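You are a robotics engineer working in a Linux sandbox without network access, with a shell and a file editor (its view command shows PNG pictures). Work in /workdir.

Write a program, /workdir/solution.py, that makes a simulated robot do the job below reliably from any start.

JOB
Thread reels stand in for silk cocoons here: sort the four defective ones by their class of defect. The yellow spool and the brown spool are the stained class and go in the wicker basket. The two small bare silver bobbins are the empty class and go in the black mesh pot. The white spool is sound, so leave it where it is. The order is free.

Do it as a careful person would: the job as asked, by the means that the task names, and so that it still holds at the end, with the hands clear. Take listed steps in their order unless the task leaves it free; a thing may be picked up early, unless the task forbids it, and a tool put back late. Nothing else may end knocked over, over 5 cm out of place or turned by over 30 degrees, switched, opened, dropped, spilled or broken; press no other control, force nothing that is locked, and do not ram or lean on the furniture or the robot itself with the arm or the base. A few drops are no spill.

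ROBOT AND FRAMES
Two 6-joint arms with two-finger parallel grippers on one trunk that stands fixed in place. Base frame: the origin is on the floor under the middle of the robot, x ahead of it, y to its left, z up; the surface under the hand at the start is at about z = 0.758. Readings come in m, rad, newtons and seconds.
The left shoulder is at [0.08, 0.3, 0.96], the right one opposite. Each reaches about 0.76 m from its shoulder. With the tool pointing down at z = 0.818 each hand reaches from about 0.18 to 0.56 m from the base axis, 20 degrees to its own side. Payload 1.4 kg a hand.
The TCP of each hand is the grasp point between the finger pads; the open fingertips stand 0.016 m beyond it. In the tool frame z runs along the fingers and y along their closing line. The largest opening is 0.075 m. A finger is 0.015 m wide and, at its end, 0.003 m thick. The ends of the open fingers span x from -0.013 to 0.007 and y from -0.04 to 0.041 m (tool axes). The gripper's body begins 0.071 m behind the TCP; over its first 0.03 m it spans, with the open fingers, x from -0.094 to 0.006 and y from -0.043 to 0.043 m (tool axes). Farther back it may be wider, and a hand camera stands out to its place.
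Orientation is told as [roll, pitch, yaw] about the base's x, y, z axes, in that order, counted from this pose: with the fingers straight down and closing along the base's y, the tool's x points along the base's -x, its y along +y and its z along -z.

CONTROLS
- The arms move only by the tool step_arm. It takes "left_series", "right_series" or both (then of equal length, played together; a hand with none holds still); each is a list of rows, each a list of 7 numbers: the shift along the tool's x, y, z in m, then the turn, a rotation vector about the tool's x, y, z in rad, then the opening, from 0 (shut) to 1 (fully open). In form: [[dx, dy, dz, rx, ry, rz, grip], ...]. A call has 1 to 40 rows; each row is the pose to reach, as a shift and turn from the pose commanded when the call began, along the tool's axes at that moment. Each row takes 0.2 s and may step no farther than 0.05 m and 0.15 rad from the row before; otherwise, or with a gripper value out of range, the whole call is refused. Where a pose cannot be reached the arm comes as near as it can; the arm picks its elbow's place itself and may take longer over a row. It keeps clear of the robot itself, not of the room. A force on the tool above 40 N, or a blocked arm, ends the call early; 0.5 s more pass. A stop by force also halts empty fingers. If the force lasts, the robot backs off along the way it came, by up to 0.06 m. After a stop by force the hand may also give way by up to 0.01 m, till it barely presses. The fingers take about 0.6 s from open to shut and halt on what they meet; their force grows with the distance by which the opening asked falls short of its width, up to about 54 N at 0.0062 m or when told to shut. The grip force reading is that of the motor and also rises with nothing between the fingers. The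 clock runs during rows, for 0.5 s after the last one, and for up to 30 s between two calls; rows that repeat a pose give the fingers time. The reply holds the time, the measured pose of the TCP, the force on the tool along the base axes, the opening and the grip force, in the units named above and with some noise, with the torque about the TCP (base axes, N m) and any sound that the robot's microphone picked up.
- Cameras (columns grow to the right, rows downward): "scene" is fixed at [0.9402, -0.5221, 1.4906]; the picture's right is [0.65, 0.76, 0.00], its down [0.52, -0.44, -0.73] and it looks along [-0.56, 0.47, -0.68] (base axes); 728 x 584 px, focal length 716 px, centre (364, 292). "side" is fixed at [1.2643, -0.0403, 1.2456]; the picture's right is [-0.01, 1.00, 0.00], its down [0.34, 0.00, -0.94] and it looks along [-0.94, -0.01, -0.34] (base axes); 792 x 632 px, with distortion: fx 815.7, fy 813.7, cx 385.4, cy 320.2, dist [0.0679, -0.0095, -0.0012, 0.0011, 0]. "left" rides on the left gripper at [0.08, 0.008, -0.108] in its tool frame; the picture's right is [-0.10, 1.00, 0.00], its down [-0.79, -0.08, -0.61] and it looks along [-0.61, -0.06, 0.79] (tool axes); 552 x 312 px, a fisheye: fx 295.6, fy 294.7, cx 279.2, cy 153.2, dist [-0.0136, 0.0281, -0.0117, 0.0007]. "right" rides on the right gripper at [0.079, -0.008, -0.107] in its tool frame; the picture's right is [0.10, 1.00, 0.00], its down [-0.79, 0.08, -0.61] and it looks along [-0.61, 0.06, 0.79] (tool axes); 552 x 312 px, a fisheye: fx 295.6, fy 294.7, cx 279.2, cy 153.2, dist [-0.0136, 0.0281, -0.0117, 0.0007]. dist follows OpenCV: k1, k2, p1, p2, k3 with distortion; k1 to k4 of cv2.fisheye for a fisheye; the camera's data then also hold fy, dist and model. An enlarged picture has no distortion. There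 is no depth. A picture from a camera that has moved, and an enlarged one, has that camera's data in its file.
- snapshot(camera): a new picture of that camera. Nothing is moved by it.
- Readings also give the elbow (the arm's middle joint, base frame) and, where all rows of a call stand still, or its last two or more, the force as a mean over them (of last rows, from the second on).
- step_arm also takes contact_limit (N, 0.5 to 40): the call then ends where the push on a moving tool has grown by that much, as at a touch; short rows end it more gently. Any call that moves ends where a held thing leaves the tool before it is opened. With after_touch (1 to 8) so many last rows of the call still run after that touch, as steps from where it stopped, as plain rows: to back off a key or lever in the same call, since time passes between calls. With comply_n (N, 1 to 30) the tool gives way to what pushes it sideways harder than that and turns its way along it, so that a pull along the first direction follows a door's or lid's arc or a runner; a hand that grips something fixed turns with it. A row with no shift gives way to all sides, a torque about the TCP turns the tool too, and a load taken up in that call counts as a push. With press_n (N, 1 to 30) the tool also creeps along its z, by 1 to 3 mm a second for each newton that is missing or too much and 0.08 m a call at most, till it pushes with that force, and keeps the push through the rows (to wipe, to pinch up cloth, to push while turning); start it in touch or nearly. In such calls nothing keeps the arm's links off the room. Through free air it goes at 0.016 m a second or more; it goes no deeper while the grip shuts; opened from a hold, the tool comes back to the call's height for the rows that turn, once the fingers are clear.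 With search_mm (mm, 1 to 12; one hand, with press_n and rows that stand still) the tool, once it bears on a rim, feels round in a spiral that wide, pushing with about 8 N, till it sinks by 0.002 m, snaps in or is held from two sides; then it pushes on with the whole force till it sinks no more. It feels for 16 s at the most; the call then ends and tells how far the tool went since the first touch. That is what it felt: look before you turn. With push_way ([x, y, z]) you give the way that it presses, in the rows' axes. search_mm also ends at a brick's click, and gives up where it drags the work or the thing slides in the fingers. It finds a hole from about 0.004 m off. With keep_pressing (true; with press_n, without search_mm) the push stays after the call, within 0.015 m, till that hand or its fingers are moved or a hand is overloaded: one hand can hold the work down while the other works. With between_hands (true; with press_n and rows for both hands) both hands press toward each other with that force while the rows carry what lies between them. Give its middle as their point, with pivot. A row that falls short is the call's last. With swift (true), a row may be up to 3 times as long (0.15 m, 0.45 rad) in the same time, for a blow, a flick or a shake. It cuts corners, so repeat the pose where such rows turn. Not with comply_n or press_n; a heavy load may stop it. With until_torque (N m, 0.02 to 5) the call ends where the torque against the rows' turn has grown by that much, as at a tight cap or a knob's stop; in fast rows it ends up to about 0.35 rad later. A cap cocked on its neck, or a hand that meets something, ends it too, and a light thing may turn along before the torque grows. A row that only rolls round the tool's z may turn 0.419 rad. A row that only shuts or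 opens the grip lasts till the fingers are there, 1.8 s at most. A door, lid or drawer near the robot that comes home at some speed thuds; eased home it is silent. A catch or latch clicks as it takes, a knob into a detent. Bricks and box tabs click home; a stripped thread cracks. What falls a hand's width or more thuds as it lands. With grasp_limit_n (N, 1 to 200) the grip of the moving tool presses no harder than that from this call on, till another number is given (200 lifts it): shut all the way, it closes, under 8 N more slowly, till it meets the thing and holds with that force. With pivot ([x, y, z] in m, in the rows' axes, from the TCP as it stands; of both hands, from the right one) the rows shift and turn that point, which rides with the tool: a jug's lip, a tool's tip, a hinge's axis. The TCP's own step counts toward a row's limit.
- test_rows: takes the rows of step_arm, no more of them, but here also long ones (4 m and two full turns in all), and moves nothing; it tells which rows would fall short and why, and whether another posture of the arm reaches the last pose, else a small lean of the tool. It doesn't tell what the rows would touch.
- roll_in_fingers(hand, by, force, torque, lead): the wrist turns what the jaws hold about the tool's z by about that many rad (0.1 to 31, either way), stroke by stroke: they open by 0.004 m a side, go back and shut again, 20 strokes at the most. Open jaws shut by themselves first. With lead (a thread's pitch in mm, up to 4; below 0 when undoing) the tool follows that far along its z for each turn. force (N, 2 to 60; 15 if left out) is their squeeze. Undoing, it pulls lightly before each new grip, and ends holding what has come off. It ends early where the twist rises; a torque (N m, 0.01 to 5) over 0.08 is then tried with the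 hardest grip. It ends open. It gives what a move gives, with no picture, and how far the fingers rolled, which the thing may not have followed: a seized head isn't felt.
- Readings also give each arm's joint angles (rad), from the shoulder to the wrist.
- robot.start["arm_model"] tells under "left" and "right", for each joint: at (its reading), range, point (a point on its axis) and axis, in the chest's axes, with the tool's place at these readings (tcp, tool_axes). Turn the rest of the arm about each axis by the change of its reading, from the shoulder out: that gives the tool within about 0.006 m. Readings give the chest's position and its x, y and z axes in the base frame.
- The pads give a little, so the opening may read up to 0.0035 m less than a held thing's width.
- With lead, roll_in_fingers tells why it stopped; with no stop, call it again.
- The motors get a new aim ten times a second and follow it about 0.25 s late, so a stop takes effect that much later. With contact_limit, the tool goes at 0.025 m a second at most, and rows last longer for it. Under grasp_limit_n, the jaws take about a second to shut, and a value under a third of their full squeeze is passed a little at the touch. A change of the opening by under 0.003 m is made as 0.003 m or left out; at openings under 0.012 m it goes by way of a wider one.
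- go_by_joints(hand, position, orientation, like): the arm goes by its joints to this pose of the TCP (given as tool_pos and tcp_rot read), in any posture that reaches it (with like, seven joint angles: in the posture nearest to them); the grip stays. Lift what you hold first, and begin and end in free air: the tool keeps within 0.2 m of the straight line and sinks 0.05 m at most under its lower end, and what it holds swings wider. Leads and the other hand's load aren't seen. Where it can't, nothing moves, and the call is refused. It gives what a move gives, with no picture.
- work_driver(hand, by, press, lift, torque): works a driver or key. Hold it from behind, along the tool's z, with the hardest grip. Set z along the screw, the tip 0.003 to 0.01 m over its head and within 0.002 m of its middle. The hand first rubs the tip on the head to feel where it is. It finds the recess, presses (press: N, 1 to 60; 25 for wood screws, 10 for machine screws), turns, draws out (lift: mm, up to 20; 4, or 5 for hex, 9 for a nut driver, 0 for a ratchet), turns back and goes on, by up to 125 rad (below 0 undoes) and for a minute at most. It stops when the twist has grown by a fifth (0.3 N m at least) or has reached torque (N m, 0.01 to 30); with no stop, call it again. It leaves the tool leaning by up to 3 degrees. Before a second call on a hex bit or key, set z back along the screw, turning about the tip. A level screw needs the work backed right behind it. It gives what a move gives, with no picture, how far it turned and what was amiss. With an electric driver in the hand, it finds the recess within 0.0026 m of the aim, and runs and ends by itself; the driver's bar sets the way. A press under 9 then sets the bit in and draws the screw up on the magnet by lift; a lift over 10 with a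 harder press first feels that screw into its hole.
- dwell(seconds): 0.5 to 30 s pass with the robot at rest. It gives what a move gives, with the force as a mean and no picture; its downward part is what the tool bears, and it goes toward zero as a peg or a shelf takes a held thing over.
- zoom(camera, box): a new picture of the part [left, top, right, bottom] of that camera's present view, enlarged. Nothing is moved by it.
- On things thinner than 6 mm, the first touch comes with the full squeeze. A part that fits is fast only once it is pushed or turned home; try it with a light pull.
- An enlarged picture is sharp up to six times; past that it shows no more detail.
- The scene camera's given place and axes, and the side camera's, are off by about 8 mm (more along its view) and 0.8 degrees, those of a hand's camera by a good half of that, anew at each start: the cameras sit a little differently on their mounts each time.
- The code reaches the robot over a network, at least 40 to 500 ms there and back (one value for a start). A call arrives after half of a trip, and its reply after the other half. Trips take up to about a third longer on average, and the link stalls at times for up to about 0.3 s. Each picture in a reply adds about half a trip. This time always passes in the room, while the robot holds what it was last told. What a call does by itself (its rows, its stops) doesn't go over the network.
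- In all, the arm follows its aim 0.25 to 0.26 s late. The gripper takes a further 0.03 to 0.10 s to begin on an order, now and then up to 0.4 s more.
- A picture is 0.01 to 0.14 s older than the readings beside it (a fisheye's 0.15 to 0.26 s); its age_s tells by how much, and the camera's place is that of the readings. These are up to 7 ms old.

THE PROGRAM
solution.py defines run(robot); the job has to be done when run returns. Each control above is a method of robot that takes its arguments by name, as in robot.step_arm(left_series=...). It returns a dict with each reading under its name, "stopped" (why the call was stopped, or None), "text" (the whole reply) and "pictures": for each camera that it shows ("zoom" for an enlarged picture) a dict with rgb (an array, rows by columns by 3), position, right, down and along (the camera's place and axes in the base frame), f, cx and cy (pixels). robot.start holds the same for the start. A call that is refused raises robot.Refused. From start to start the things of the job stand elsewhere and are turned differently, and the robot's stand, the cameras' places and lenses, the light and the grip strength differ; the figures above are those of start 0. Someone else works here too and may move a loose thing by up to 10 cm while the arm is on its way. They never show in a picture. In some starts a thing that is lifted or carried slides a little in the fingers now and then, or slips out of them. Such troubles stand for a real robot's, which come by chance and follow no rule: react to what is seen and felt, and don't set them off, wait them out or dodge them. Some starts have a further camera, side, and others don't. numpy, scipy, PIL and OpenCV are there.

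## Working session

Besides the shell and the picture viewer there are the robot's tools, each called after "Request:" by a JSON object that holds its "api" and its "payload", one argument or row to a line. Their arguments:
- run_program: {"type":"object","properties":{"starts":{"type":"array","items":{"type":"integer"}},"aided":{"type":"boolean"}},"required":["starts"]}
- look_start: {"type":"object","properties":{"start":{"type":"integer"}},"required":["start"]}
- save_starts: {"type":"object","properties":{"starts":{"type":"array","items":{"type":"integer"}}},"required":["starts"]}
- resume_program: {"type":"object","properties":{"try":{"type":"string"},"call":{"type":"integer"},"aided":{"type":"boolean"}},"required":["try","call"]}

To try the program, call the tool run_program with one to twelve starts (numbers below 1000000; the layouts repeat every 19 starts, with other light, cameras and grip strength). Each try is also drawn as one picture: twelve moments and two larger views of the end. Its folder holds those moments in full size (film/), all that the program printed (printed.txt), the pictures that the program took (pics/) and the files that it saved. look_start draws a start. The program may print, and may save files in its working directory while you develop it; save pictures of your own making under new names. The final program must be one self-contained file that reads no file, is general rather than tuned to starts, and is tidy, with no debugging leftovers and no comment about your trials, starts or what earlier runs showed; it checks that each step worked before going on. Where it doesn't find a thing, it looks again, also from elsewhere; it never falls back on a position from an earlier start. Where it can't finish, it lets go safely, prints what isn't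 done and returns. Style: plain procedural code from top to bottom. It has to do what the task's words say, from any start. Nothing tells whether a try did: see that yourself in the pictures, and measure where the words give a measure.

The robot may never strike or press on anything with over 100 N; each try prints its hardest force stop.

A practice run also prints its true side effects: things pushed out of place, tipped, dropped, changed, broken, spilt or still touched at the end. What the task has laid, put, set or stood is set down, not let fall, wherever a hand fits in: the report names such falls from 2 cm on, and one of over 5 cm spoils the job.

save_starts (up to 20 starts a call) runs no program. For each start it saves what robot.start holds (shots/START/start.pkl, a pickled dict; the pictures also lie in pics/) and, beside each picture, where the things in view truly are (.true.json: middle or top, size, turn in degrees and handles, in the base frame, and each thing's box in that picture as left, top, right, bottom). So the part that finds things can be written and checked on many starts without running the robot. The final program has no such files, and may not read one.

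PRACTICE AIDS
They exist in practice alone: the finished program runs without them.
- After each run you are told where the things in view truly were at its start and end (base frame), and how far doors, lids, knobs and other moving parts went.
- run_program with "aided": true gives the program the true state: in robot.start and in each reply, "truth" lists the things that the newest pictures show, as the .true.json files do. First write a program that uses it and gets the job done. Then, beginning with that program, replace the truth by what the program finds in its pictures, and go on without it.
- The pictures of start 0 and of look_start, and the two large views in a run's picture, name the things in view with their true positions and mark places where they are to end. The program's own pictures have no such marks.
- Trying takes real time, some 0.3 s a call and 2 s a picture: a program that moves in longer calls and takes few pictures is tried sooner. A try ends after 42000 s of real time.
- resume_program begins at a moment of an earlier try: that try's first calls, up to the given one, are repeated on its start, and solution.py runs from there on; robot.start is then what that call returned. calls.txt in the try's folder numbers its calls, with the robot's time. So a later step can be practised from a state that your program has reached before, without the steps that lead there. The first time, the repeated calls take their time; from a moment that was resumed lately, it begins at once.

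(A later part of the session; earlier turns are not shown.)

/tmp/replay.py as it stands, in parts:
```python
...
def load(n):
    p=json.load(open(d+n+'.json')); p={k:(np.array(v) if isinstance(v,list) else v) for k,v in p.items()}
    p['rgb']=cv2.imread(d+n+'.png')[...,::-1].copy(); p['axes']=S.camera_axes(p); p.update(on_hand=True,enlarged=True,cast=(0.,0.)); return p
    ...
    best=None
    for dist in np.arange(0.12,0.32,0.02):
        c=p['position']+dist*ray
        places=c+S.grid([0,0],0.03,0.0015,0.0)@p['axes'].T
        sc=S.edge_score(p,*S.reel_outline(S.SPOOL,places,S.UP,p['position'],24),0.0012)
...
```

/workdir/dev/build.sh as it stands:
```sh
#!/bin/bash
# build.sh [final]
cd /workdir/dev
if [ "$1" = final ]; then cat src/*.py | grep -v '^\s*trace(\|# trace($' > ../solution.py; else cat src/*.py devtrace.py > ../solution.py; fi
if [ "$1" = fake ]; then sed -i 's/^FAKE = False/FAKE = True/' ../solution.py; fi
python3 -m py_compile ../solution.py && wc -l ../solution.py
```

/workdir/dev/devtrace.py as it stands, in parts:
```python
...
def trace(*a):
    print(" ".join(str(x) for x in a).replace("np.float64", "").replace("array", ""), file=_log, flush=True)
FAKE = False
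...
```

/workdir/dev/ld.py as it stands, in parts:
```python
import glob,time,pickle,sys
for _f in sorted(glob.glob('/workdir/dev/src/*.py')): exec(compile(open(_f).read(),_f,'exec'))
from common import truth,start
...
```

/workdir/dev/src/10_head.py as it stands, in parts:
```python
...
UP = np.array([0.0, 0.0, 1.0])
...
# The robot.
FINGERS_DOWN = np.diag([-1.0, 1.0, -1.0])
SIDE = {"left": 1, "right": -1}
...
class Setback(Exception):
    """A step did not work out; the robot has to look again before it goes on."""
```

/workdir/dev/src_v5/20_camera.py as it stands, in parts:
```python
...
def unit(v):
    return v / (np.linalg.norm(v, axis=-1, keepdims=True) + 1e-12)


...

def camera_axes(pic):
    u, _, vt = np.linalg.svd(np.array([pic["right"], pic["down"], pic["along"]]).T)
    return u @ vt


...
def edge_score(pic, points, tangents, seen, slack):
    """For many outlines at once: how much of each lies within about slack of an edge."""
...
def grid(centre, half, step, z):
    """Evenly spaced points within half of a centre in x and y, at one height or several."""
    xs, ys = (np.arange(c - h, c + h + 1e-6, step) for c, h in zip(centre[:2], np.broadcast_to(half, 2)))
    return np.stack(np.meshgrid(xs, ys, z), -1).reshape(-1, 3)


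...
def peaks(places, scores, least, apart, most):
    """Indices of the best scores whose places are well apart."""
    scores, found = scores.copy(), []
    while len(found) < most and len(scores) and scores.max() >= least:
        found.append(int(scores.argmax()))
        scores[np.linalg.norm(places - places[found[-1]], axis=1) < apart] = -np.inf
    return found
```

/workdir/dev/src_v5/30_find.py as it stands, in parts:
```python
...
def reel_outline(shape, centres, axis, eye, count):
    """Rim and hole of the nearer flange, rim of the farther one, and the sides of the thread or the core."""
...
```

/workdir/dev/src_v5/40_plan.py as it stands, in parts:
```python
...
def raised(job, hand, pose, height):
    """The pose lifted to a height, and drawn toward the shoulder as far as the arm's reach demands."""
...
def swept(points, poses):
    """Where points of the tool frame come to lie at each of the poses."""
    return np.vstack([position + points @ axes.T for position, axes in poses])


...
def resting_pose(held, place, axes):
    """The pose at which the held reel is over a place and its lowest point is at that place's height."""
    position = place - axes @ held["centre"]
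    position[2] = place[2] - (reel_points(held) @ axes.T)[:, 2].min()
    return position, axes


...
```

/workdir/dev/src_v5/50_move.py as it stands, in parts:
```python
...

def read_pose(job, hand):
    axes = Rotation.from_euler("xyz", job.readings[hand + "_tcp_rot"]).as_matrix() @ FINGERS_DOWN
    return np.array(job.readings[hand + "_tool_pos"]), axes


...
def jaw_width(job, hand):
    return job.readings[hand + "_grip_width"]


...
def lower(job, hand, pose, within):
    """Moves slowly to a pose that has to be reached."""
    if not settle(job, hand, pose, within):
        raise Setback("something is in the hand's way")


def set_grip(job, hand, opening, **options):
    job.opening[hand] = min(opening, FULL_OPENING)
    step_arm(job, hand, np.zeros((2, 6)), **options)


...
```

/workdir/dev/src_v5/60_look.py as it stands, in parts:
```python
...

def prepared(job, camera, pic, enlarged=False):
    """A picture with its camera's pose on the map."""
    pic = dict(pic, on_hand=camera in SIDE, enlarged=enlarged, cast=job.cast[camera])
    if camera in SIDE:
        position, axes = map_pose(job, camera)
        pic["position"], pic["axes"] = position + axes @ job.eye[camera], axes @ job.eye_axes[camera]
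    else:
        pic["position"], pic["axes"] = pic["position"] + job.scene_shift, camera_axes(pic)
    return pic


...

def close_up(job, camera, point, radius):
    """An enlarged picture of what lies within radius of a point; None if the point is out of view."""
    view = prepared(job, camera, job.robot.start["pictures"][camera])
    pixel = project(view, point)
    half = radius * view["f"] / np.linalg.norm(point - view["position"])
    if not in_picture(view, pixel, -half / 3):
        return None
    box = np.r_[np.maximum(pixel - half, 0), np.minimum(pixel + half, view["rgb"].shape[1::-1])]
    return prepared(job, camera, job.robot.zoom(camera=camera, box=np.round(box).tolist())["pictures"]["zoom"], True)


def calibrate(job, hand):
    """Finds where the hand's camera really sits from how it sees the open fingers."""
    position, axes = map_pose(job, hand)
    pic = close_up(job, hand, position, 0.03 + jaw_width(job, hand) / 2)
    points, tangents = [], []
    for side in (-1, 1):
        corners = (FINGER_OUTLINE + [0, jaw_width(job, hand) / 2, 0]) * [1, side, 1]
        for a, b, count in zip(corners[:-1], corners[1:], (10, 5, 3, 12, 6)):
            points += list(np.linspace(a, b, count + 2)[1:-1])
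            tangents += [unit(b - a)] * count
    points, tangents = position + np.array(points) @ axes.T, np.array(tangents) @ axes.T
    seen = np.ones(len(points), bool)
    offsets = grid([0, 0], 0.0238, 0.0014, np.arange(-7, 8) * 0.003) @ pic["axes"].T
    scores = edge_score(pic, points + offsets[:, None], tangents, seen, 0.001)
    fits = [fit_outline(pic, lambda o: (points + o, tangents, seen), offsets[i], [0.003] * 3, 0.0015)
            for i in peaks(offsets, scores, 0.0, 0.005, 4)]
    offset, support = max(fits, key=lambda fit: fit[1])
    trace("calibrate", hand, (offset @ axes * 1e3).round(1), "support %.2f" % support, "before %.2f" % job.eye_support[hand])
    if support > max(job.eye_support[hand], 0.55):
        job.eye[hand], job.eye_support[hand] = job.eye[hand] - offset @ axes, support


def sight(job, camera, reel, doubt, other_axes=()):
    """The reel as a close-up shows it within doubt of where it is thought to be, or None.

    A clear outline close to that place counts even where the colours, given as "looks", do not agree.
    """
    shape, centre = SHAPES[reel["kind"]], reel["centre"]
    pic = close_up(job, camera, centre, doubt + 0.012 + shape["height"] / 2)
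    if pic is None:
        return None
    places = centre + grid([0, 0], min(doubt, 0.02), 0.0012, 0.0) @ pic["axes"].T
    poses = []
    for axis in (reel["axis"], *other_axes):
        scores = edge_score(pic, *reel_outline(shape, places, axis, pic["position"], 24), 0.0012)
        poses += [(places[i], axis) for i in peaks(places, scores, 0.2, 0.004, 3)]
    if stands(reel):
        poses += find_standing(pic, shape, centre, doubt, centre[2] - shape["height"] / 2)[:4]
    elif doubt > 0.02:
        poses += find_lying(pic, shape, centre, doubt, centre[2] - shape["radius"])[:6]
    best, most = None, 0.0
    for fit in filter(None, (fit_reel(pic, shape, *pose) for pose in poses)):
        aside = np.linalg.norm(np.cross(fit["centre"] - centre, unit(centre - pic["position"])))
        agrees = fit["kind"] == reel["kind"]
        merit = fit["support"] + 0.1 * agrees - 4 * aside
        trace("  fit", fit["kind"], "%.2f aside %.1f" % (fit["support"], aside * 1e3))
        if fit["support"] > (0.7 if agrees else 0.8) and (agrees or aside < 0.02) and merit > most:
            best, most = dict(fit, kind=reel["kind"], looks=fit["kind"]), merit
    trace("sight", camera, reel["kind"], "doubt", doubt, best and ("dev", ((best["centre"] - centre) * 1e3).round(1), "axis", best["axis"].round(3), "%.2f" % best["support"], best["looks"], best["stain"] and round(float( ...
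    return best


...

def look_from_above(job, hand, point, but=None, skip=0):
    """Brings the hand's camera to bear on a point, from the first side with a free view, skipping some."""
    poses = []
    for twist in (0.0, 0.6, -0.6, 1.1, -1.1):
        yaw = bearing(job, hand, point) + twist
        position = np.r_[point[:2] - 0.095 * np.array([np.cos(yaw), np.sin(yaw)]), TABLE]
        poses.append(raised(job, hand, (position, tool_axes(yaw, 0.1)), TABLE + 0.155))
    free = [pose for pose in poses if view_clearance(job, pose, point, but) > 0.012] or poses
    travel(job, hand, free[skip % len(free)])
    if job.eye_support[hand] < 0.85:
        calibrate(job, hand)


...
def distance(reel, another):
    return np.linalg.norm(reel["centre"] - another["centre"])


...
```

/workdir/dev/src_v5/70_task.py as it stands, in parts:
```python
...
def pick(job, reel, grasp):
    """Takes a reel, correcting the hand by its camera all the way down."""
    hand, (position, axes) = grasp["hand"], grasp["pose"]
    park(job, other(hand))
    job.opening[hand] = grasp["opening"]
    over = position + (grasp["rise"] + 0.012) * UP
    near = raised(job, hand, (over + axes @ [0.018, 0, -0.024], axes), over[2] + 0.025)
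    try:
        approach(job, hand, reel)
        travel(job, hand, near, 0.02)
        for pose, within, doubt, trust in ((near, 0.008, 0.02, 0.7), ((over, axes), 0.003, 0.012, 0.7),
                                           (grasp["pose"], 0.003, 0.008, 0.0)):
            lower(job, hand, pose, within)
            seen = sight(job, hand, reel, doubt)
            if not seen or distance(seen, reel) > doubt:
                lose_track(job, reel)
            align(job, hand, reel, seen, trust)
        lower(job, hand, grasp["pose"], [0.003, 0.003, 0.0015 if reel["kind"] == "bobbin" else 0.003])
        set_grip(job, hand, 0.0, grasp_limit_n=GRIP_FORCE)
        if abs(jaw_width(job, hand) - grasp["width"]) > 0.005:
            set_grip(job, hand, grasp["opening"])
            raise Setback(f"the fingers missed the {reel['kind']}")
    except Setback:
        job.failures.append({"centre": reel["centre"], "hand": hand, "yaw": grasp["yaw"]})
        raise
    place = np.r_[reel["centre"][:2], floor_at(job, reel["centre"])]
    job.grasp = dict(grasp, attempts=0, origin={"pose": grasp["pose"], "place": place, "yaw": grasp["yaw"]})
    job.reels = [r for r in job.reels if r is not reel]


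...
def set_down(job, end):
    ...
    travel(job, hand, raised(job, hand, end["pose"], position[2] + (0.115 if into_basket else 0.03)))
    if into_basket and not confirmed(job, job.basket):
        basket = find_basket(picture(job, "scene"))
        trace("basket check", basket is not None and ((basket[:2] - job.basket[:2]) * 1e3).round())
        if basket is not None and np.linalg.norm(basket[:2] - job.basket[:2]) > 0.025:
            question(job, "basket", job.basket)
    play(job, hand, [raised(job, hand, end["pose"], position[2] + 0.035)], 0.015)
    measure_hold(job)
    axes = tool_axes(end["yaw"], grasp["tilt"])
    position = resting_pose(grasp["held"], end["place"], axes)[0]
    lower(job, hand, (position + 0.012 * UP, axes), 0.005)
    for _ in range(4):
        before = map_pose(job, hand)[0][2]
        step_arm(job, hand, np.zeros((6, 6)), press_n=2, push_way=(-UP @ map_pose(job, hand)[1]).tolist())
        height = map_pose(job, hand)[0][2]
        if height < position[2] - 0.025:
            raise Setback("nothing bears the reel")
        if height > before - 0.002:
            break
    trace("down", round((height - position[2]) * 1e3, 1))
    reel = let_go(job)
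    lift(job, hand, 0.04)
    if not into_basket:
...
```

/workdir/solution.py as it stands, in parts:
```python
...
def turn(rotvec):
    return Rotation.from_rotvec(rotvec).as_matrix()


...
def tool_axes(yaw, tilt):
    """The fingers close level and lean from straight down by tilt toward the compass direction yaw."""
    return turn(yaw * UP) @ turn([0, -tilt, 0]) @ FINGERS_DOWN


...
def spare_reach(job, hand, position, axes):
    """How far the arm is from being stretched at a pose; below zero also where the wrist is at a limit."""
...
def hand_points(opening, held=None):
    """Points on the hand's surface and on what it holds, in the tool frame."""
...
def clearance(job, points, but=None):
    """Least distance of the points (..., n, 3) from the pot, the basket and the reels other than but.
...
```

View /workdir/runs/023_start113/film.png

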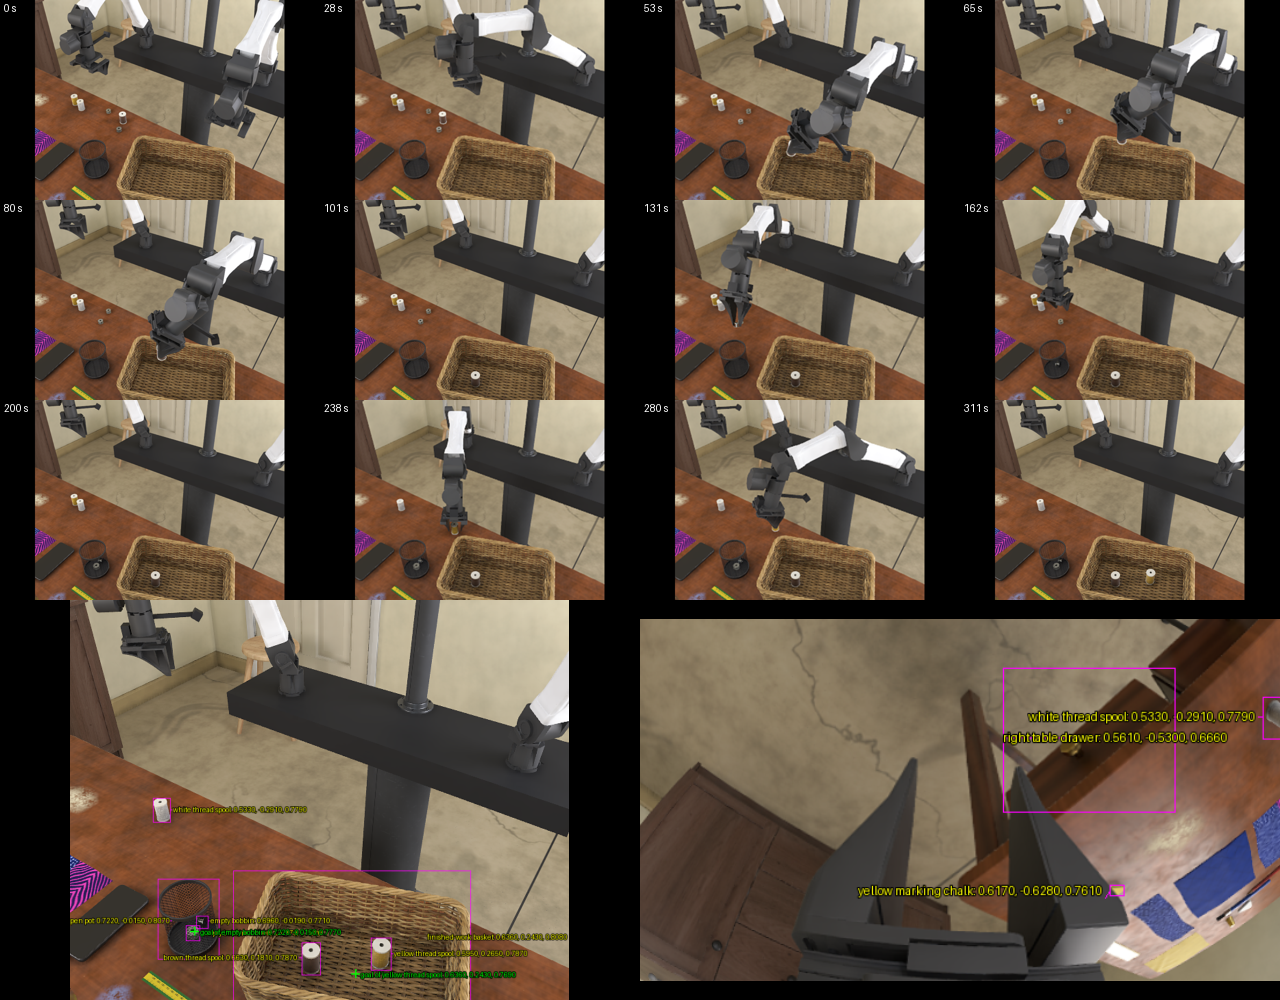

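```bash
cd /workdir && cat > /tmp/reach.py <<'E'
import sys, numpy as np, pickle
sys.path.insert(0,'/workdir'); sys.path.insert(0,'/workdir/dev')
import solution as S
from types import SimpleNamespace
np.set_printoptions(precision=3,suppress=True)
job=SimpleNamespace(pivot={'left':np.array([.06,.3,.96])},shift={'left':np.array([-4.4,-12.5,13.6])/1e3},lean={'left':S.turn(np.radians([-1,-4.6,0]))},
  basket=np.array([0.6331,0.2409,-1.2008]),pot=None,reels=[])
for tilt in (54,48,45,41,39):
    axes=S.tool_axes(-1.147,np.radians(tilt))
    for z in (0.79,0.802,0.825):
        pos=np.array([0.668,0.172,z])
        pts=pos+S.hand_points(0.027)@axes.T
        print(tilt,z,'spare %.3f'%S.spare_reach(job,'left',pos,axes),'clear %.3f'%S.clearance(job,pts),'lowest camera point %.3f'%(pts[-24:,2].min()-0.766))
E
python3 /tmp/reach.py; python3 - <<'E'
import json
for n in ('020','022','105'):
    print(json.load(open(f'/workdir/runs/022_start113/pics/{n}_zoom.json')))
from PIL import Image
print(Image.open('/workdir/runs/022_start113/pics/022_zoom.png').size)
E
sed -i 's/np.arange(0.12,0.32,0.02)/np.arange(0.10,0.40,0.015)/; s/S.grid(\[0,0\],0.03,0.0015,0.0)/S.grid([0,0],0.045,0.0015,0.0)/' /tmp/replay.py
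sed -i "s/^    v=best/    if best is None: print(n,'no fit'); continue\n    v=best/" /tmp/replay.py; python3 /tmp/replay.py
```

```text
54 0.79 spare 0.019 clear 0.036 lowest camera point 0.008
54 0.802 spare 0.018 clear 0.038 lowest camera point 0.020
54 0.825 spare 0.016 clear 0.044 lowest camera point 0.043
48 0.79 spare 0.007 clear 0.036 lowest camera point 0.023
48 0.802 spare 0.006 clear 0.039 lowest camera point 0.035
48 0.825 spare 0.003 clear 0.044 lowest camera point 0.058
45 0.79 spare 0.001 clear 0.036 lowest camera point 0.031
45 0.802 spare -0.000 clear 0.039 lowest camera point 0.043
45 0.825 spare -0.004 clear 0.044 lowest camera point 0.066
41 0.79 spare -0.008 clear 0.037 lowest camera point 0.041
41 0.802 spare -0.009 clear 0.039 lowest camera point 0.053
41 0.825 spare -0.013 clear 0.044 lowest camera point 0.076
39 0.79 spare -0.012 clear 0.037 lowest camera point 0.047
39 0.802 spare -0.014 clear 0.039 lowest camera point 0.059
39 0.825 spare -0.017 clear 0.044 lowest camera point 0.082
{'position': [0.3437, 0.0553, 1.02], 'right': [0.7336, 0.6795, 0.0054], 'down': [0.4794, -0.5232, 0.7046], 'along': [0.4816, -0.5143, -0.7095], 'f': 807.5, 'cx': 284.2, 'cy': 268.6, 'age_s': 0.158}
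{'position': [0.335, -0.0729, 0.8733], 'right': [0.2907, 0.9542, 0.0718], 'down': [0.0547, -0.0915, 0.9943], 'along': [0.9552, -0.2851, -0.0788], 'f': 875.0, 'cx': 280.1, 'cy': 588.5, 'age_s': 0.179}
{'position': [0.3739, 0.0025, 0.8747], 'right': [0.7223, 0.6847, 0.0968], 'down': [0.0313, -0.1721, 0.9846], 'along': [0.6909, -0.7081, -0.1457], 'f': 892.7, 'cx': 271.0, 'cy': 570.4, 'age_s': 0.182}
(552, 552)
020_zoom cam [0.344 0.055 1.02 ] support 0.92 stained spool centre [ 0.504 -0.119  0.787] range 0.332 aside from box centre 1.4 mm axis [-0.075  0.02   0.997]
022_zoom cam [ 0.335 -0.073  0.873] support 0.94 stained spool centre [ 0.495 -0.112  0.796] range 0.182 aside from box centre 6.1 mm axis [-0.079  0.02   0.997]
032_zoom cam [ 0.271 -0.047  1.01 ] support 0.86 stained spool centre [ 0.501 -0.12   0.789] range 0.328 aside from box centre 0.8 mm axis [-0.066  0.024  0.998]
034_zoom cam [ 0.373 -0.002  0.866] support 0.95 stained spool centre [ 0.5   -0.111  0.798] range 0.181 aside from box centre 10.0 mm axis [-0.088  0.021  0.996]
044_zoom cam [0.417 0.096 1.012] support 0.71 stained spool centre [ 0.505 -0.119  0.788] range 0.323 aside from box centre 4.2 mm axis [-0.058  0.022  0.998]
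046_zoom cam [0.453 0.041 0.858] support 0.90 stained spool centre [ 0.502 -0.112  0.793] range 0.173 aside from box centre 6.6 mm axis [-0.106  0.029  0.994]
102_zoom cam [0.348 0.03  1.   ] support 0.89 stained spool centre [ 0.505 -0.119  0.788] range 0.302 aside from box centre 6.5 mm axis [-0.076  0.021  0.997]
105_zoom cam [0.374 0.003 0.875] support 0.96 stained spool centre [ 0.501 -0.111  0.797] range 0.188 aside from box centre 7.8 mm axis [-0.095  0.022  0.995]
108_zoom cam [ 0.398 -0.014  0.865] support 1.00 stained spool centre [ 0.5   -0.111  0.793] range 0.158 aside from box centre 5.2 mm axis [-0.094  0.02   0.995]
```

Request:
{"api": "save_starts", "payload": {
  "starts": [113]
}}

```text
shots/113: start.pkl, pics/000_scene.true.json, pics/000_right.true.json, pics/000_left.true.json, pics/000_side.true.json
```

```bash
cd /workdir && cat > dev/replay.py <<'E'
"""Replays a try's pictures through the traced source, without moving anything."""
import sys, json, glob, pickle, os, numpy as np, cv2
from scipy.spatial.transform import Rotation
np.set_printoptions(precision=4, suppress=True, linewidth=200)
run, start, last = sys.argv[1], sys.argv[2], int(sys.argv[3])
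src = ''.join(open(f).read() for f in sorted(glob.glob('/workdir/dev/' + (sys.argv[4] if len(sys.argv) > 4 else 'src') + '/*.py')))
G = {'trace': lambda *a: print(' '.join(str(x) for x in a).replace('np.float64', '').replace('array', '')[:210])}
exec(src, G)
st = pickle.load(open(f'/workdir/shots/{start}/start.pkl', 'rb'))
files = [f for f in sorted(glob.glob(f'/workdir/runs/{run}/pics/*.png')) if not os.path.basename(f).startswith('000')]
def load(f):
    p = json.load(open(f[:-4] + '.json')); p['rgb'] = cv2.imread(f)[..., ::-1].copy()
    for k in ('position', 'right', 'down', 'along'): p[k] = np.array(p[k])
    return p
class R:
    Refused = KeyError
    start = st
    def next(s, camera):
        f = files.pop(0)
        if int(os.path.basename(f)[:3]) > last: sys.exit()
        p = load(f); print('   <', os.path.basename(f), camera)
        if camera != 'scene':
            c0 = st['pictures'][camera]; job.readings = dict(st); p0, a0 = G['read_pose'](job, camera)
            axes = G['camera_axes'](p) @ job.eye_axes[camera].T
            job.readings[camera + '_tool_pos'] = p['position'] - axes @ ((np.array(c0['position']) - p0) @ a0)
            job.readings[camera + '_tcp_rot'] = Rotation.from_matrix(axes @ G['FINGERS_DOWN'].T).as_euler('xyz')
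            job.readings[camera + '_grip_width'] = job.opening[camera]
        return p
    def snapshot(s, camera): return {'pictures': {camera: s.next(camera)}}
    def zoom(s, camera, box): return {'pictures': {'zoom': s.next(camera)}}
for n in ('settle', 'play', 'travel', 'park', 'lower', 'set_grip'): G[n] = lambda *a, **k: True
def close_up(job, camera, point, radius): return G['prepared'](job, camera, job.robot.zoom(camera, None)['pictures']['zoom'], True)
G['close_up'] = close_up
_cal = G['calibrate']
def calibrate(job, hand):
    R().next(hand); files.insert(0, cur[0]); _cal(job, hand)
_look = G['look_from_above']
def look(job, hand, *a, **k):
    cur[:] = [files[0]]; _look(job, hand, *a, **k)
cur = []; G['calibrate'] = calibrate; G['look_from_above'] = look
job = G['new_job'](R()); G['new_job'] = lambda r: job
G['run'](R())
E
python3 dev/replay.py 022_start113 113 64 2>&1 | grep -vE "sight scene|< .* scene|^basket" | awk '/^plan/{p=1} p' | cut -c1-190 | head -90
```

```text
plan stained spool [ 0.494 -0.097  0.78 ] ('left', 45, 30, 0.052000000000000005, (2.8), (6.2))
   < 018_zoom.png left
   < 018_zoom.png left
calibrate left [-1.3  2.5  0.8] support 0.97 before 0.00
   < 019_left.png left
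register left 2 [2 2 1] [[12.0, -27.0], [18.0, -32.0], [76.0, 77.0]]
   < 020_zoom.png left
  fit stained spool 0.92 aside 1.3
  fit stained spool 0.93 aside 1.3
  fit stained spool 0.91 aside 1.3
sight left stained spool doubt 0.075 ('dev', ([-3.7,  5.1,  7.7]), 'axis', ([-0.072,  0.018,  0.997]), '0.93', 'stained spool', 0.37)
align left shift [  1.1 -20.6   1.8] lean [-0.7 -2.9  0. ]
   < 022_zoom.png left
  fit stained spool 0.66 aside 10.1
sight left stained spool doubt 0.02 None
SETBACK the stained spool is not to be seen where it was
Looking again: the stained spool is not to be seen where it was
  fit stained spool 0.98 aside 0.8
  fit stained spool 0.98 aside 0.8
survey [0.6332 0.241  1.9391] [ 0.722 -0.016  0.758] 0.66 [('st', [0.494, -0.097, 0.78], '', ''), ('st', [0.522, -0.344, 0.78], '', ''), ('wh', [0.531, -0.296, 0.78], '', ''), ('bo', [0.541,
plan stained spool [ 0.494 -0.097  0.78 ] ('left', 45, 0, 0.042, (3.0), (6.3))
   < 032_zoom.png left
  fit stained spool 0.89 aside 2.7
  fit stained spool 0.87 aside 2.8
  fit stained spool 0.89 aside 2.7
sight left stained spool doubt 0.075 ('dev', ([-2.1, -2.2,  1.3]), 'axis', ([-0.021,  0.012,  1.   ]), '0.89', 'stained spool', 0.43)
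align left shift [ -3.1 -21.7   0.8] lean [-1.2 -3.7 -0. ]
   < 034_zoom.png left
  fit stained spool 0.99 aside 14.0
sight left stained spool doubt 0.02 ('dev', ([ 4. ,  8.8, 14.1]), 'axis', ([-0.034,  0.002,  0.999]), '0.99', 'stained spool', 0.54)
align left shift [ -0.4 -12.9  14.2] lean [-1.3 -5.1  0. ]
   < 040_scene.png left
sight left stained spool doubt 0.012 None
SETBACK the stained spool is not to be seen where it was
Looking again: the stained spool is not to be seen where it was
survey [0.6332 0.241  1.9391] [ 0.722 -0.016  0.758] 0.00 [('st', [0.522, -0.344, 0.78], '', ''), ('wh', [0.531, -0.296, 0.78], '', ''), ('bo', [0.541, -0.078, 0.764], '', ''), ('bo', [0.483
   < 052_scene.png right
   < 052_scene.png right
calibrate right [-27.  -13.2   1.8] support 0.33 before 0.00
   < 053_zoom.png right
   < 056_zoom.png right
sight right stained spool doubt 0.008 None
  fit stained spool 0.99 aside 0.7
  fit stained spool 0.99 aside 0.7
found scene {'kind': 'stained spool', 'centre': ([ 0.4937, -0.0969,  0.7795]), 'axis': ([0., 0., 1.]), 'sorted': False, 'stain': np.float32(0.45592982)}
plan stained spool [ 0.494 -0.097  0.78 ] ('left', 45, -30, 0.042, (3.4), (6.1))
   < 063_zoom.png left
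sight left stained spool doubt 0.075 None
SETBACK the stained spool is not to be seen where it was
Looking again: the stained spool is not to be seen where it was
```

```bash
cd /workdir && cat dev/t_fit.py | head -50; cat > /tmp/stats.py <<'E'
import pickle, glob, numpy as np
np.set_printoptions(precision=1,suppress=True,linewidth=200)
rows={}
for f in sorted(glob.glob('/workdir/runs/0[12][0-9]_*/sights.pkl')):
    r=f.split('/')[-2]
    if int(r[:3])<17: continue
    for s in pickle.load(open(f,'rb')):
        if s['camera']=='scene': continue
        key=(s['reel']['kind'][:3],s['doubt'],bool(len(s['other_axes'])))
        o=s['out']
        rows.setdefault(key,[]).append(None if o is None else (np.linalg.norm((o['centre']-s['reel']['centre'])[:2])*1e3,abs(o['centre']-s['reel']['centre'])[2]*1e3,np.linalg.norm(o['centre']-s['reel']['centre'])*1e3,o['support'],np.degrees(np.arccos(min(1,abs(o['axis']@s['reel']['axis']))))))
for k,v in sorted(rows.items()):
    a=np.array([x for x in v if x])
    if not len(a): print(k,len(v),'none all'); continue
    print(k,'n',len(v),'none',sum(x is None for x in v),'| xy',np.percentile(a[:,0],[50,95,100]),'z',np.percentile(a[:,1],[50,95,100]),'3d',np.percentile(a[:,2],[50,95,100]),'sup%',100*np.percentile(a[:,3],[0,5,50]))
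a=np.array([x for x in rows[('sta',0.015,True)] if x])
for lo,hi in ((0.7,0.8),(0.8,0.85),(0.85,0.9),(0.9,1.01)):
    m=(a[:,3]>=lo)&(a[:,3]<hi); print('held spool support',lo,hi,m.sum(),'axis change',np.percentile(a[m,4],[50,75,90,100]) if m.any() else '')
E
python3 /tmp/stats.py
```

```text
import pickle,cv2,numpy as np,time
from scipy.spatial.transform import Rotation
exec(open('src/20_camera.py').read())
from mont import montage
np.set_printoptions(precision=2,suppress=True,linewidth=170)
def reel_outline(shape,centre,axis,eye):
    r,h,fl,core,hole=shape
    axis=axis*np.sign(axis@(eye-centre)); side=unit(np.cross(axis,eye-centre)); front=np.cross(side,axis)
    a=np.linspace(0,2*np.pi,48,endpoint=False)[:,None]
    out=np.cos(a)*front+np.sin(a)*side; tan=np.cos(a)*side-np.sin(a)*front
    facing=out@(eye-centre)>r
    top=centre+h/2*axis
    t=np.linspace(-0.42,0.42,10)[:,None]*h*axis
    d=front@(eye-centre); c=min(core/d,1); s=np.sqrt(1-c*c)
    P=[top+r*out-fl*axis*facing[:,None], top+hole*out[::3], centre-h/2*axis+r*out, centre+t+core*(c*front+s*side), centre+t+core*(c*front-s*side)]
    T=np.vstack([tan,tan[::3],tan,np.tile(axis,(20,1))])
    far=np.vstack(P[2:]); k=((top-far)@axis)/((eye-far)@axis)
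    clear=np.linalg.norm(far+k[:,None]*(eye-far)-top,axis=1)>r*1.12
    seen=np.r_[np.ones(64,bool),clear&np.r_[facing,np.full(20,core>0.8*r)]]
    return np.vstack(P),T,seen
ims=[]
for s in (16,9,11):
    log=pickle.load(open(f'../runs/005_start{s}/log.pkl','rb'))
    for k,r in log:
        if k=='move': last=r
        if k=='zoom' and r['tag'][1]!='tips':
            c=r['pictures']['zoom']; c['axes']=camera_axes(c); name,top=r['tag'][1]
            bob='bobbin' in name
            shape=np.array([.010,.012,.0008,.004,.003] if bob else [.014,.043,.0025,.0125,.0035])
            # crude start: best hole near predicted place
            f=c['rgb'].astype(np.float32); L=np.log(f.mean(2)+8); red=np.log((f[...,0]+8)/(f[...,1]+8))
            g=np.stack(np.meshgrid(np.arange(-.035,.035,.001),np.arange(-.035,.035,.001),[0.]),-1).reshape(-1,3)+top
            a=np.linspace(0,6.28,12,endpoint=False); ring=np.c_[np.cos(a),np.sin(a),0*a]
            u=project(c,g[:,None]+.65*shape[0]*ring); sc=(sample(L,u)-2*sample(red,u)).min(1)-sample(L,project(c,g[:,None]+.001*ring)).mean(1)-5*np.linalg.norm(g-top,axis=1)
            c0=g[sc.argmax()]-[0,0,shape[1]/2]; eye=c['position']; v=unit(c0-eye); b1=unit(np.cross(v,[0,0,1])); B=np.array([v,b1,np.cross(v,b1)])
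            def ol(p): return reel_outline(shape+np.r_[0,p[5:]],c0+p[:3]@B,unit(np.r_[p[3:5],1]),eye)
            t0=time.time(); p,sup=fit_outline(c,ol,np.zeros(9),[.012,.003,.003,.06,.06,3e-4,5e-4,5e-4,5e-4],0.003)
            print(s,name[:6],'sup %.2f'%sup,'err',(c0+p[:3]@B+[0,0,shape[1]/2]-top)*1e3,'axis',np.degrees(p[3:5]),'shape',(shape[1:]+p[5:])*1e3,'%.2fs'%(time.time()-t0))
            im=c['rgb'][...,::-1].copy(); P,_,seen=ol(p); U=project(c,P[seen])
            for u in U: cv2.circle(im,tuple(np.round(u).astype(int)),1,(0,255,0),-1)
            m=np.clip(U.mean(0),150,402).astype(int); ims.append(im[m[1]-150:m[1]+150,m[0]-150:m[0]+150])
montage(ims[1::4]+ims[6::8][:2],cols=4,w=300)
('bob', 0.008, False) n 78 none 11 | xy [ 0.8  3.1 12.8] z [0.4 2.2 5.1] 3d [ 1.1  4.7 12.8] sup% [ 70.4  81.  100. ]
('bob', 0.012, False) n 60 none 2 | xy [1.8 4.  4.2] z [0.4 1.3 1.8] 3d [1.9 4.  4.3] sup% [ 92. 100. 100.]
('bob', 0.015, True) n 112 none 0 | xy [ 1.7  6.4 13.7] z [0.4 1.6 2.7] 3d [ 1.9  6.5 13.8] sup% [83.9 92.  96.6]
('bob', 0.02, False) n 60 none 0 | xy [ 4.4  9.9 11.9] z [1.1 4.6 9.2] 3d [ 4.5 10.9 12.7] sup% [ 92.   95.3 100. ]
('bob', 0.075, False) n 65 none 4 | xy [ 7.3 18.4 24.2] z [ 2.6  8.  12.4] 3d [ 7.9 18.5 24.2] sup% [77.  85.1 94.3]
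('sta', 0.008, False) n 99 none 0 | xy [0.8 1.8 3.1] z [0.3 1.  1.4] 3d [0.9 1.9 3.2] sup% [78.9 87.2 97.2]
('sta', 0.012, False) n 99 none 0 | xy [1.5 4.2 5. ] z [0.5 1.1 1.6] 3d [1.7 4.3 5.1] sup% [77.1 87.3 96.2]
('sta', 0.015, False) n 31 none 0 | xy [ 1.2 10.6 13.7] z [1.1 2.3 3.2] 3d [ 1.6 10.8 14.1] sup% [82.2 84.  89.9]
('sta', 0.015, True) n 187 none 3 | xy [ 0.5  3.5 13.5] z [ 0.8  5.9 12. ] 3d [ 1.6  7.8 13.7] sup% [71.2 75.3 90.1]
('sta', 0.02, False) n 99 none 0 | xy [ 3.1  8.3 18.3] z [ 1.8  7.2 12.2] 3d [ 4.7 11.  19. ] sup% [80.  83.1 94.4]
('sta', 0.075, False) n 101 none 0 | xy [ 5.4 20.7 28.8] z [ 3.4 10.  13.1] 3d [ 7.9 20.8 28.8] sup% [70.1 84.1 91.4]
held spool support 0.7 0.8 17 axis change [ 0.6  1.1  1.8 13.5]
held spool support 0.8 0.85 23 axis change [0.4 0.9 1.6 2.8]
held spool support 0.85 0.9 51 axis change [ 0.4  0.8  1.1 13.8]
held spool support 0.9 1.01 93 axis change [0.3 0.6 0.8 2. ]
```

```bash
cd /workdir/dev && diff -r src src_v5 && python3 - <<'E'
import re
p='src/60_look.py'; s=open(p).read()
old='''    places = centre + grid([0, 0], min(doubt, 0.02), 0.0012, 0.0) @ pic["axes"].T
    poses = []
    for axis in (reel["axis"], *other_axes):
        scores = edge_score(pic, *reel_outline(shape, places, axis, pic["position"], 24), 0.0012)
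        poses += [(places[i], axis) for i in peaks(places, scores, 0.2, 0.004, 3)]
'''
new='''    spread, ray = min(doubt, 0.02), unit(centre - pic["position"])
    places = centre + grid([0, 0], spread, 0.0012, 0.0) @ pic["axes"].T
    depths = (0.0, -0.6 * spread, 0.6 * spread) if pic["on_hand"] and doubt >= 0.02 else (0.0,)
    poses = []
    for axis, depth in itertools.product((reel["axis"], *other_axes), depths):
        scores = edge_score(pic, *reel_outline(shape, places + depth * ray, axis, pic["position"], 24), 0.0012)
        poses += [(places[i] + depth * ray, axis) for i in peaks(places, scores, 0.2, 0.004, 1 if depth else 3)]
'''
assert old in s; s=s.replace(old,new)
old='''        aside = np.linalg.norm(np.cross(fit["centre"] - centre, unit(centre - pic["position"])))
'''
new='''        aside = np.linalg.norm(np.cross(fit["centre"] - centre, ray))
'''
assert old in s; s=s.replace(old,new); open(p,'w').write(s)
p='src/70_task.py'; s=open(p).read()
old='''            if not seen or distance(seen, reel) > doubt:
'''
new='''            if not seen or np.abs(seen["centre"] - reel["centre"]).max() > doubt:
'''
assert old in s; s=s.replace(old,new)
old='''    axes = tool_axes(end["yaw"], grasp["tilt"])
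    position = resting_pose(grasp["held"], end["place"], axes)[0]
    lower(job, hand, (position + 0.012 * UP, axes), 0.005)
'''
new='''    axes = tool_axes(end["yaw"], grasp["tilt"])
    position = resting_pose(grasp["held"], end["place"], axes)[0]
    over = raised(job, hand, (position, axes), position[2] + 0.012)
    if into_basket and clearance(job, swept(hand_points(jaw_width(job, hand)), [over])) < 0.003:
        raise Setback("the hand does not fit into the basket as the reel sits now")
    lower(job, hand, over, 0.005)
'''
assert old in s; s=s.replace(old,new); open(p,'w').write(s)
E
diff -r src_v5 src; cat > t_sight.py <<'E'
"""Runs the recorded hand-camera sights through the old and the new source."""
import pickle, glob, sys, os, time, numpy as np, cv2
from multiprocessing import Pool
def build(d):
    G={'trace':lambda *a:None}; exec(''.join(open(f).read() for f in sorted(glob.glob(f'/workdir/dev/{d}/*.py'))),G); return G
OLD,NEW=build('src_v5'),build('src')
def one(f):
    d=os.path.dirname(f); pics={p['n']:p for p in pickle.load(open(d+'/pics.pkl','rb'))}
    files=[x for x in sorted(glob.glob(d+'/pics/*.png')) if not os.path.basename(x).startswith('000')]
    out=[]
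    if len(files)!=max(pics): return [('skip',d,len(files),max(pics))]
    for s in pickle.load(open(f,'rb')):
        if s['camera']=='scene' or s['doubt']<0.02: continue
        for off in (0.0,0.012,-0.012):
            res=[]
            for G in (OLD,NEW):
                pic=dict(pics[s['n']],rgb=cv2.imread(files[s['n']-1])[...,::-1].copy())
                G['close_up']=lambda *a:pic
                reel=dict(s['reel'])
                if off:
                    if s['out'] is None or s['doubt']>0.02: break
                    reel['centre']=s['out']['centre']+[0.004,-0.004,0]+off*G['unit'](s['out']['centre']-pic['position'])*1.2
                t=time.process_time(); o=G['sight'](None,s['camera'],reel,s['doubt'],s['other_axes']); res.append((o,time.process_time()-t))
            if res: out.append((d.split('/')[-1],s['n'],s['reel']['kind'],s['doubt'],off,s['out'],res))
    return out
if __name__=='__main__':
    fs=[f for f in sorted(glob.glob('/workdir/runs/0[12][0-9]_*/sights.pkl')) if int(f.split('/')[-2][:3])>=17]
    rows=[r for rs in Pool(os.cpu_count()).map(one,fs) for r in rs]
    print('skipped',[r for r in rows if r[0]=='skip']); rows=[r for r in rows if r[0]!='skip']
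    for off in (0.0,0.012,-0.012):
        rs=[r for r in rows if r[4]==off]
        def bad(o,ref): return o is None or ref is not None and np.linalg.norm(o['centre']-ref['centre'])>0.004
        print('offset',off,'n',len(rs),'old missed or off',sum(bad(r[6][0][0],r[5]) for r in rs),'new',sum(bad(r[6][1][0],r[5]) for r in rs),'secs',np.mean([[t for _,t in r[6]] for r in rs],0).round(2))
    for r in rows:
        (a,_),(b,_)=r[6]
        if r[4]==0 and ((a is None)!=(b is None) or a is not None and np.linalg.norm(a['centre']-b['centre'])>0.003):
            print(r[:4],a and round(a['support'],2),b and round(b['support'],2),a and b and ((b['centre']-a['centre'])*1e3).round(1))
E
nproc; time python3 t_sight.py
```

```text
diff -r src_v5/60_look.py src/60_look.py
69c69,71
<     places = centre + grid([0, 0], min(doubt, 0.02), 0.0012, 0.0) @ pic["axes"].T
---
>     spread, ray = min(doubt, 0.02), unit(centre - pic["position"])
>     places = centre + grid([0, 0], spread, 0.0012, 0.0) @ pic["axes"].T
>     depths = (0.0, -0.6 * spread, 0.6 * spread) if pic["on_hand"] and doubt >= 0.02 else (0.0,)
71,73c73,75
<     for axis in (reel["axis"], *other_axes):
<         scores = edge_score(pic, *reel_outline(shape, places, axis, pic["position"], 24), 0.0012)
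<         poses += [(places[i], axis) for i in peaks(places, scores, 0.2, 0.004, 3)]
---
>     for axis, depth in itertools.product((reel["axis"], *other_axes), depths):
>         scores = edge_score(pic, *reel_outline(shape, places + depth * ray, axis, pic["position"], 24), 0.0012)
>         poses += [(places[i] + depth * ray, axis) for i in peaks(places, scores, 0.2, 0.004, 1 if depth else 3)]
80c82
<         aside = np.linalg.norm(np.cross(fit["centre"] - centre, unit(centre - pic["position"])))
---
>         aside = np.linalg.norm(np.cross(fit["centre"] - centre, ray))
diff -r src_v5/70_task.py src/70_task.py
19c19
<             if not seen or distance(seen, reel) > doubt:
---
>             if not seen or np.abs(seen["centre"] - reel["centre"]).max() > doubt:
91c91,94
<     lower(job, hand, (position + 0.012 * UP, axes), 0.005)
---
>     over = raised(job, hand, (position, axes), position[2] + 0.012)
>     if into_basket and clearance(job, swept(hand_points(jaw_width(job, hand)), [over])) < 0.003:
>         raise Setback("the hand does not fit into the basket as the reel sits now")
>     lower(job, hand, over, 0.005)
2
skipped [('skip', '/workdir/runs/018_start28', 96, 93)]
offset 0.0 n 312 old missed or off 4 new 5 secs [0.26 0.4 ]
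offset 0.012 n 153 old missed or off 81 new 7 secs [0.24 0.38]
offset -0.012 n 153 old missed or off 2 new 1 secs [0.24 0.39]
('020_start51', 24, 'bobbin', 0.075) 0.77 0.85 [ 1.9  0.7 -3.1]
('020_start51', 42, 'stained spool', 0.075) 0.7 0.93 [-8.6 -0.4  7.3]
('020_start54', 52, 'bobbin', 0.075) 0.92 0.93 [ 1.8  0.3 -2.4]
real	3m45.320s
user	6m46.806s
sys	0m8.534s
```

```bash
cd /workdir/dev && python3 replay.py 022_start113 113 22 2>&1 | grep -E "sight left|SETBACK" | cut -c1-170; cp -r src src_v6 && ./build.sh final && md5sum ../solution.py && awk 'length>120' ../solution.py | wc -l && grep -nE "trace|open\(|pickle|truth" ../solution.py; diff solution_final_v5.py ../solution.py
```

```text
sight left stained spool doubt 0.075 ('dev', ([-3.7,  5.1,  7.7]), 'axis', ([-0.072,  0.018,  0.997]), '0.93', 'stained spool', 0.37)
sight left stained spool doubt 0.02 ('dev', ([-5.4,  5.6, 12.1]), 'axis', ([-0.03 ,  0.007,  1.   ]), '0.94', 'stained spool', 0.63)
1360 ../solution.py
9d120c5f9f0cb1d01f9c189a7e07c10a  ../solution.py
0
805:        if np.all(miss < within) and np.trace(axes.T @ pose[1]) > 1 + 2 * np.cos(0.04):
915c915,917
<     places = centre + grid([0, 0], min(doubt, 0.02), 0.0012, 0.0) @ pic["axes"].T
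---
>     spread, ray = min(doubt, 0.02), unit(centre - pic["position"])
>     places = centre + grid([0, 0], spread, 0.0012, 0.0) @ pic["axes"].T
>     depths = (0.0, -0.6 * spread, 0.6 * spread) if pic["on_hand"] and doubt >= 0.02 else (0.0,)
917,919c919,921
<     for axis in (reel["axis"], *other_axes):
<         scores = edge_score(pic, *reel_outline(shape, places, axis, pic["position"], 24), 0.0012)
<         poses += [(places[i], axis) for i in peaks(places, scores, 0.2, 0.004, 3)]
---
>     for axis, depth in itertools.product((reel["axis"], *other_axes), depths):
>         scores = edge_score(pic, *reel_outline(shape, places + depth * ray, axis, pic["position"], 24), 0.0012)
>         poses += [(places[i] + depth * ray, axis) for i in peaks(places, scores, 0.2, 0.004, 1 if depth else 3)]
926c928
<         aside = np.linalg.norm(np.cross(fit["centre"] - centre, unit(centre - pic["position"])))
---
>         aside = np.linalg.norm(np.cross(fit["centre"] - centre, ray))
1167c1169
<             if not seen or distance(seen, reel) > doubt:
---
>             if not seen or np.abs(seen["centre"] - reel["centre"]).max() > doubt:
1237c1239,1242
<     lower(job, hand, (position + 0.012 * UP, axes), 0.005)
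---
>     over = raised(job, hand, (position, axes), position[2] + 0.012)
>     if into_basket and clearance(job, swept(hand_points(jaw_width(job, hand)), [over])) < 0.003:
>         raise Setback("the hand does not fit into the basket as the reel sits now")
>     lower(job, hand, over, 0.005)
```

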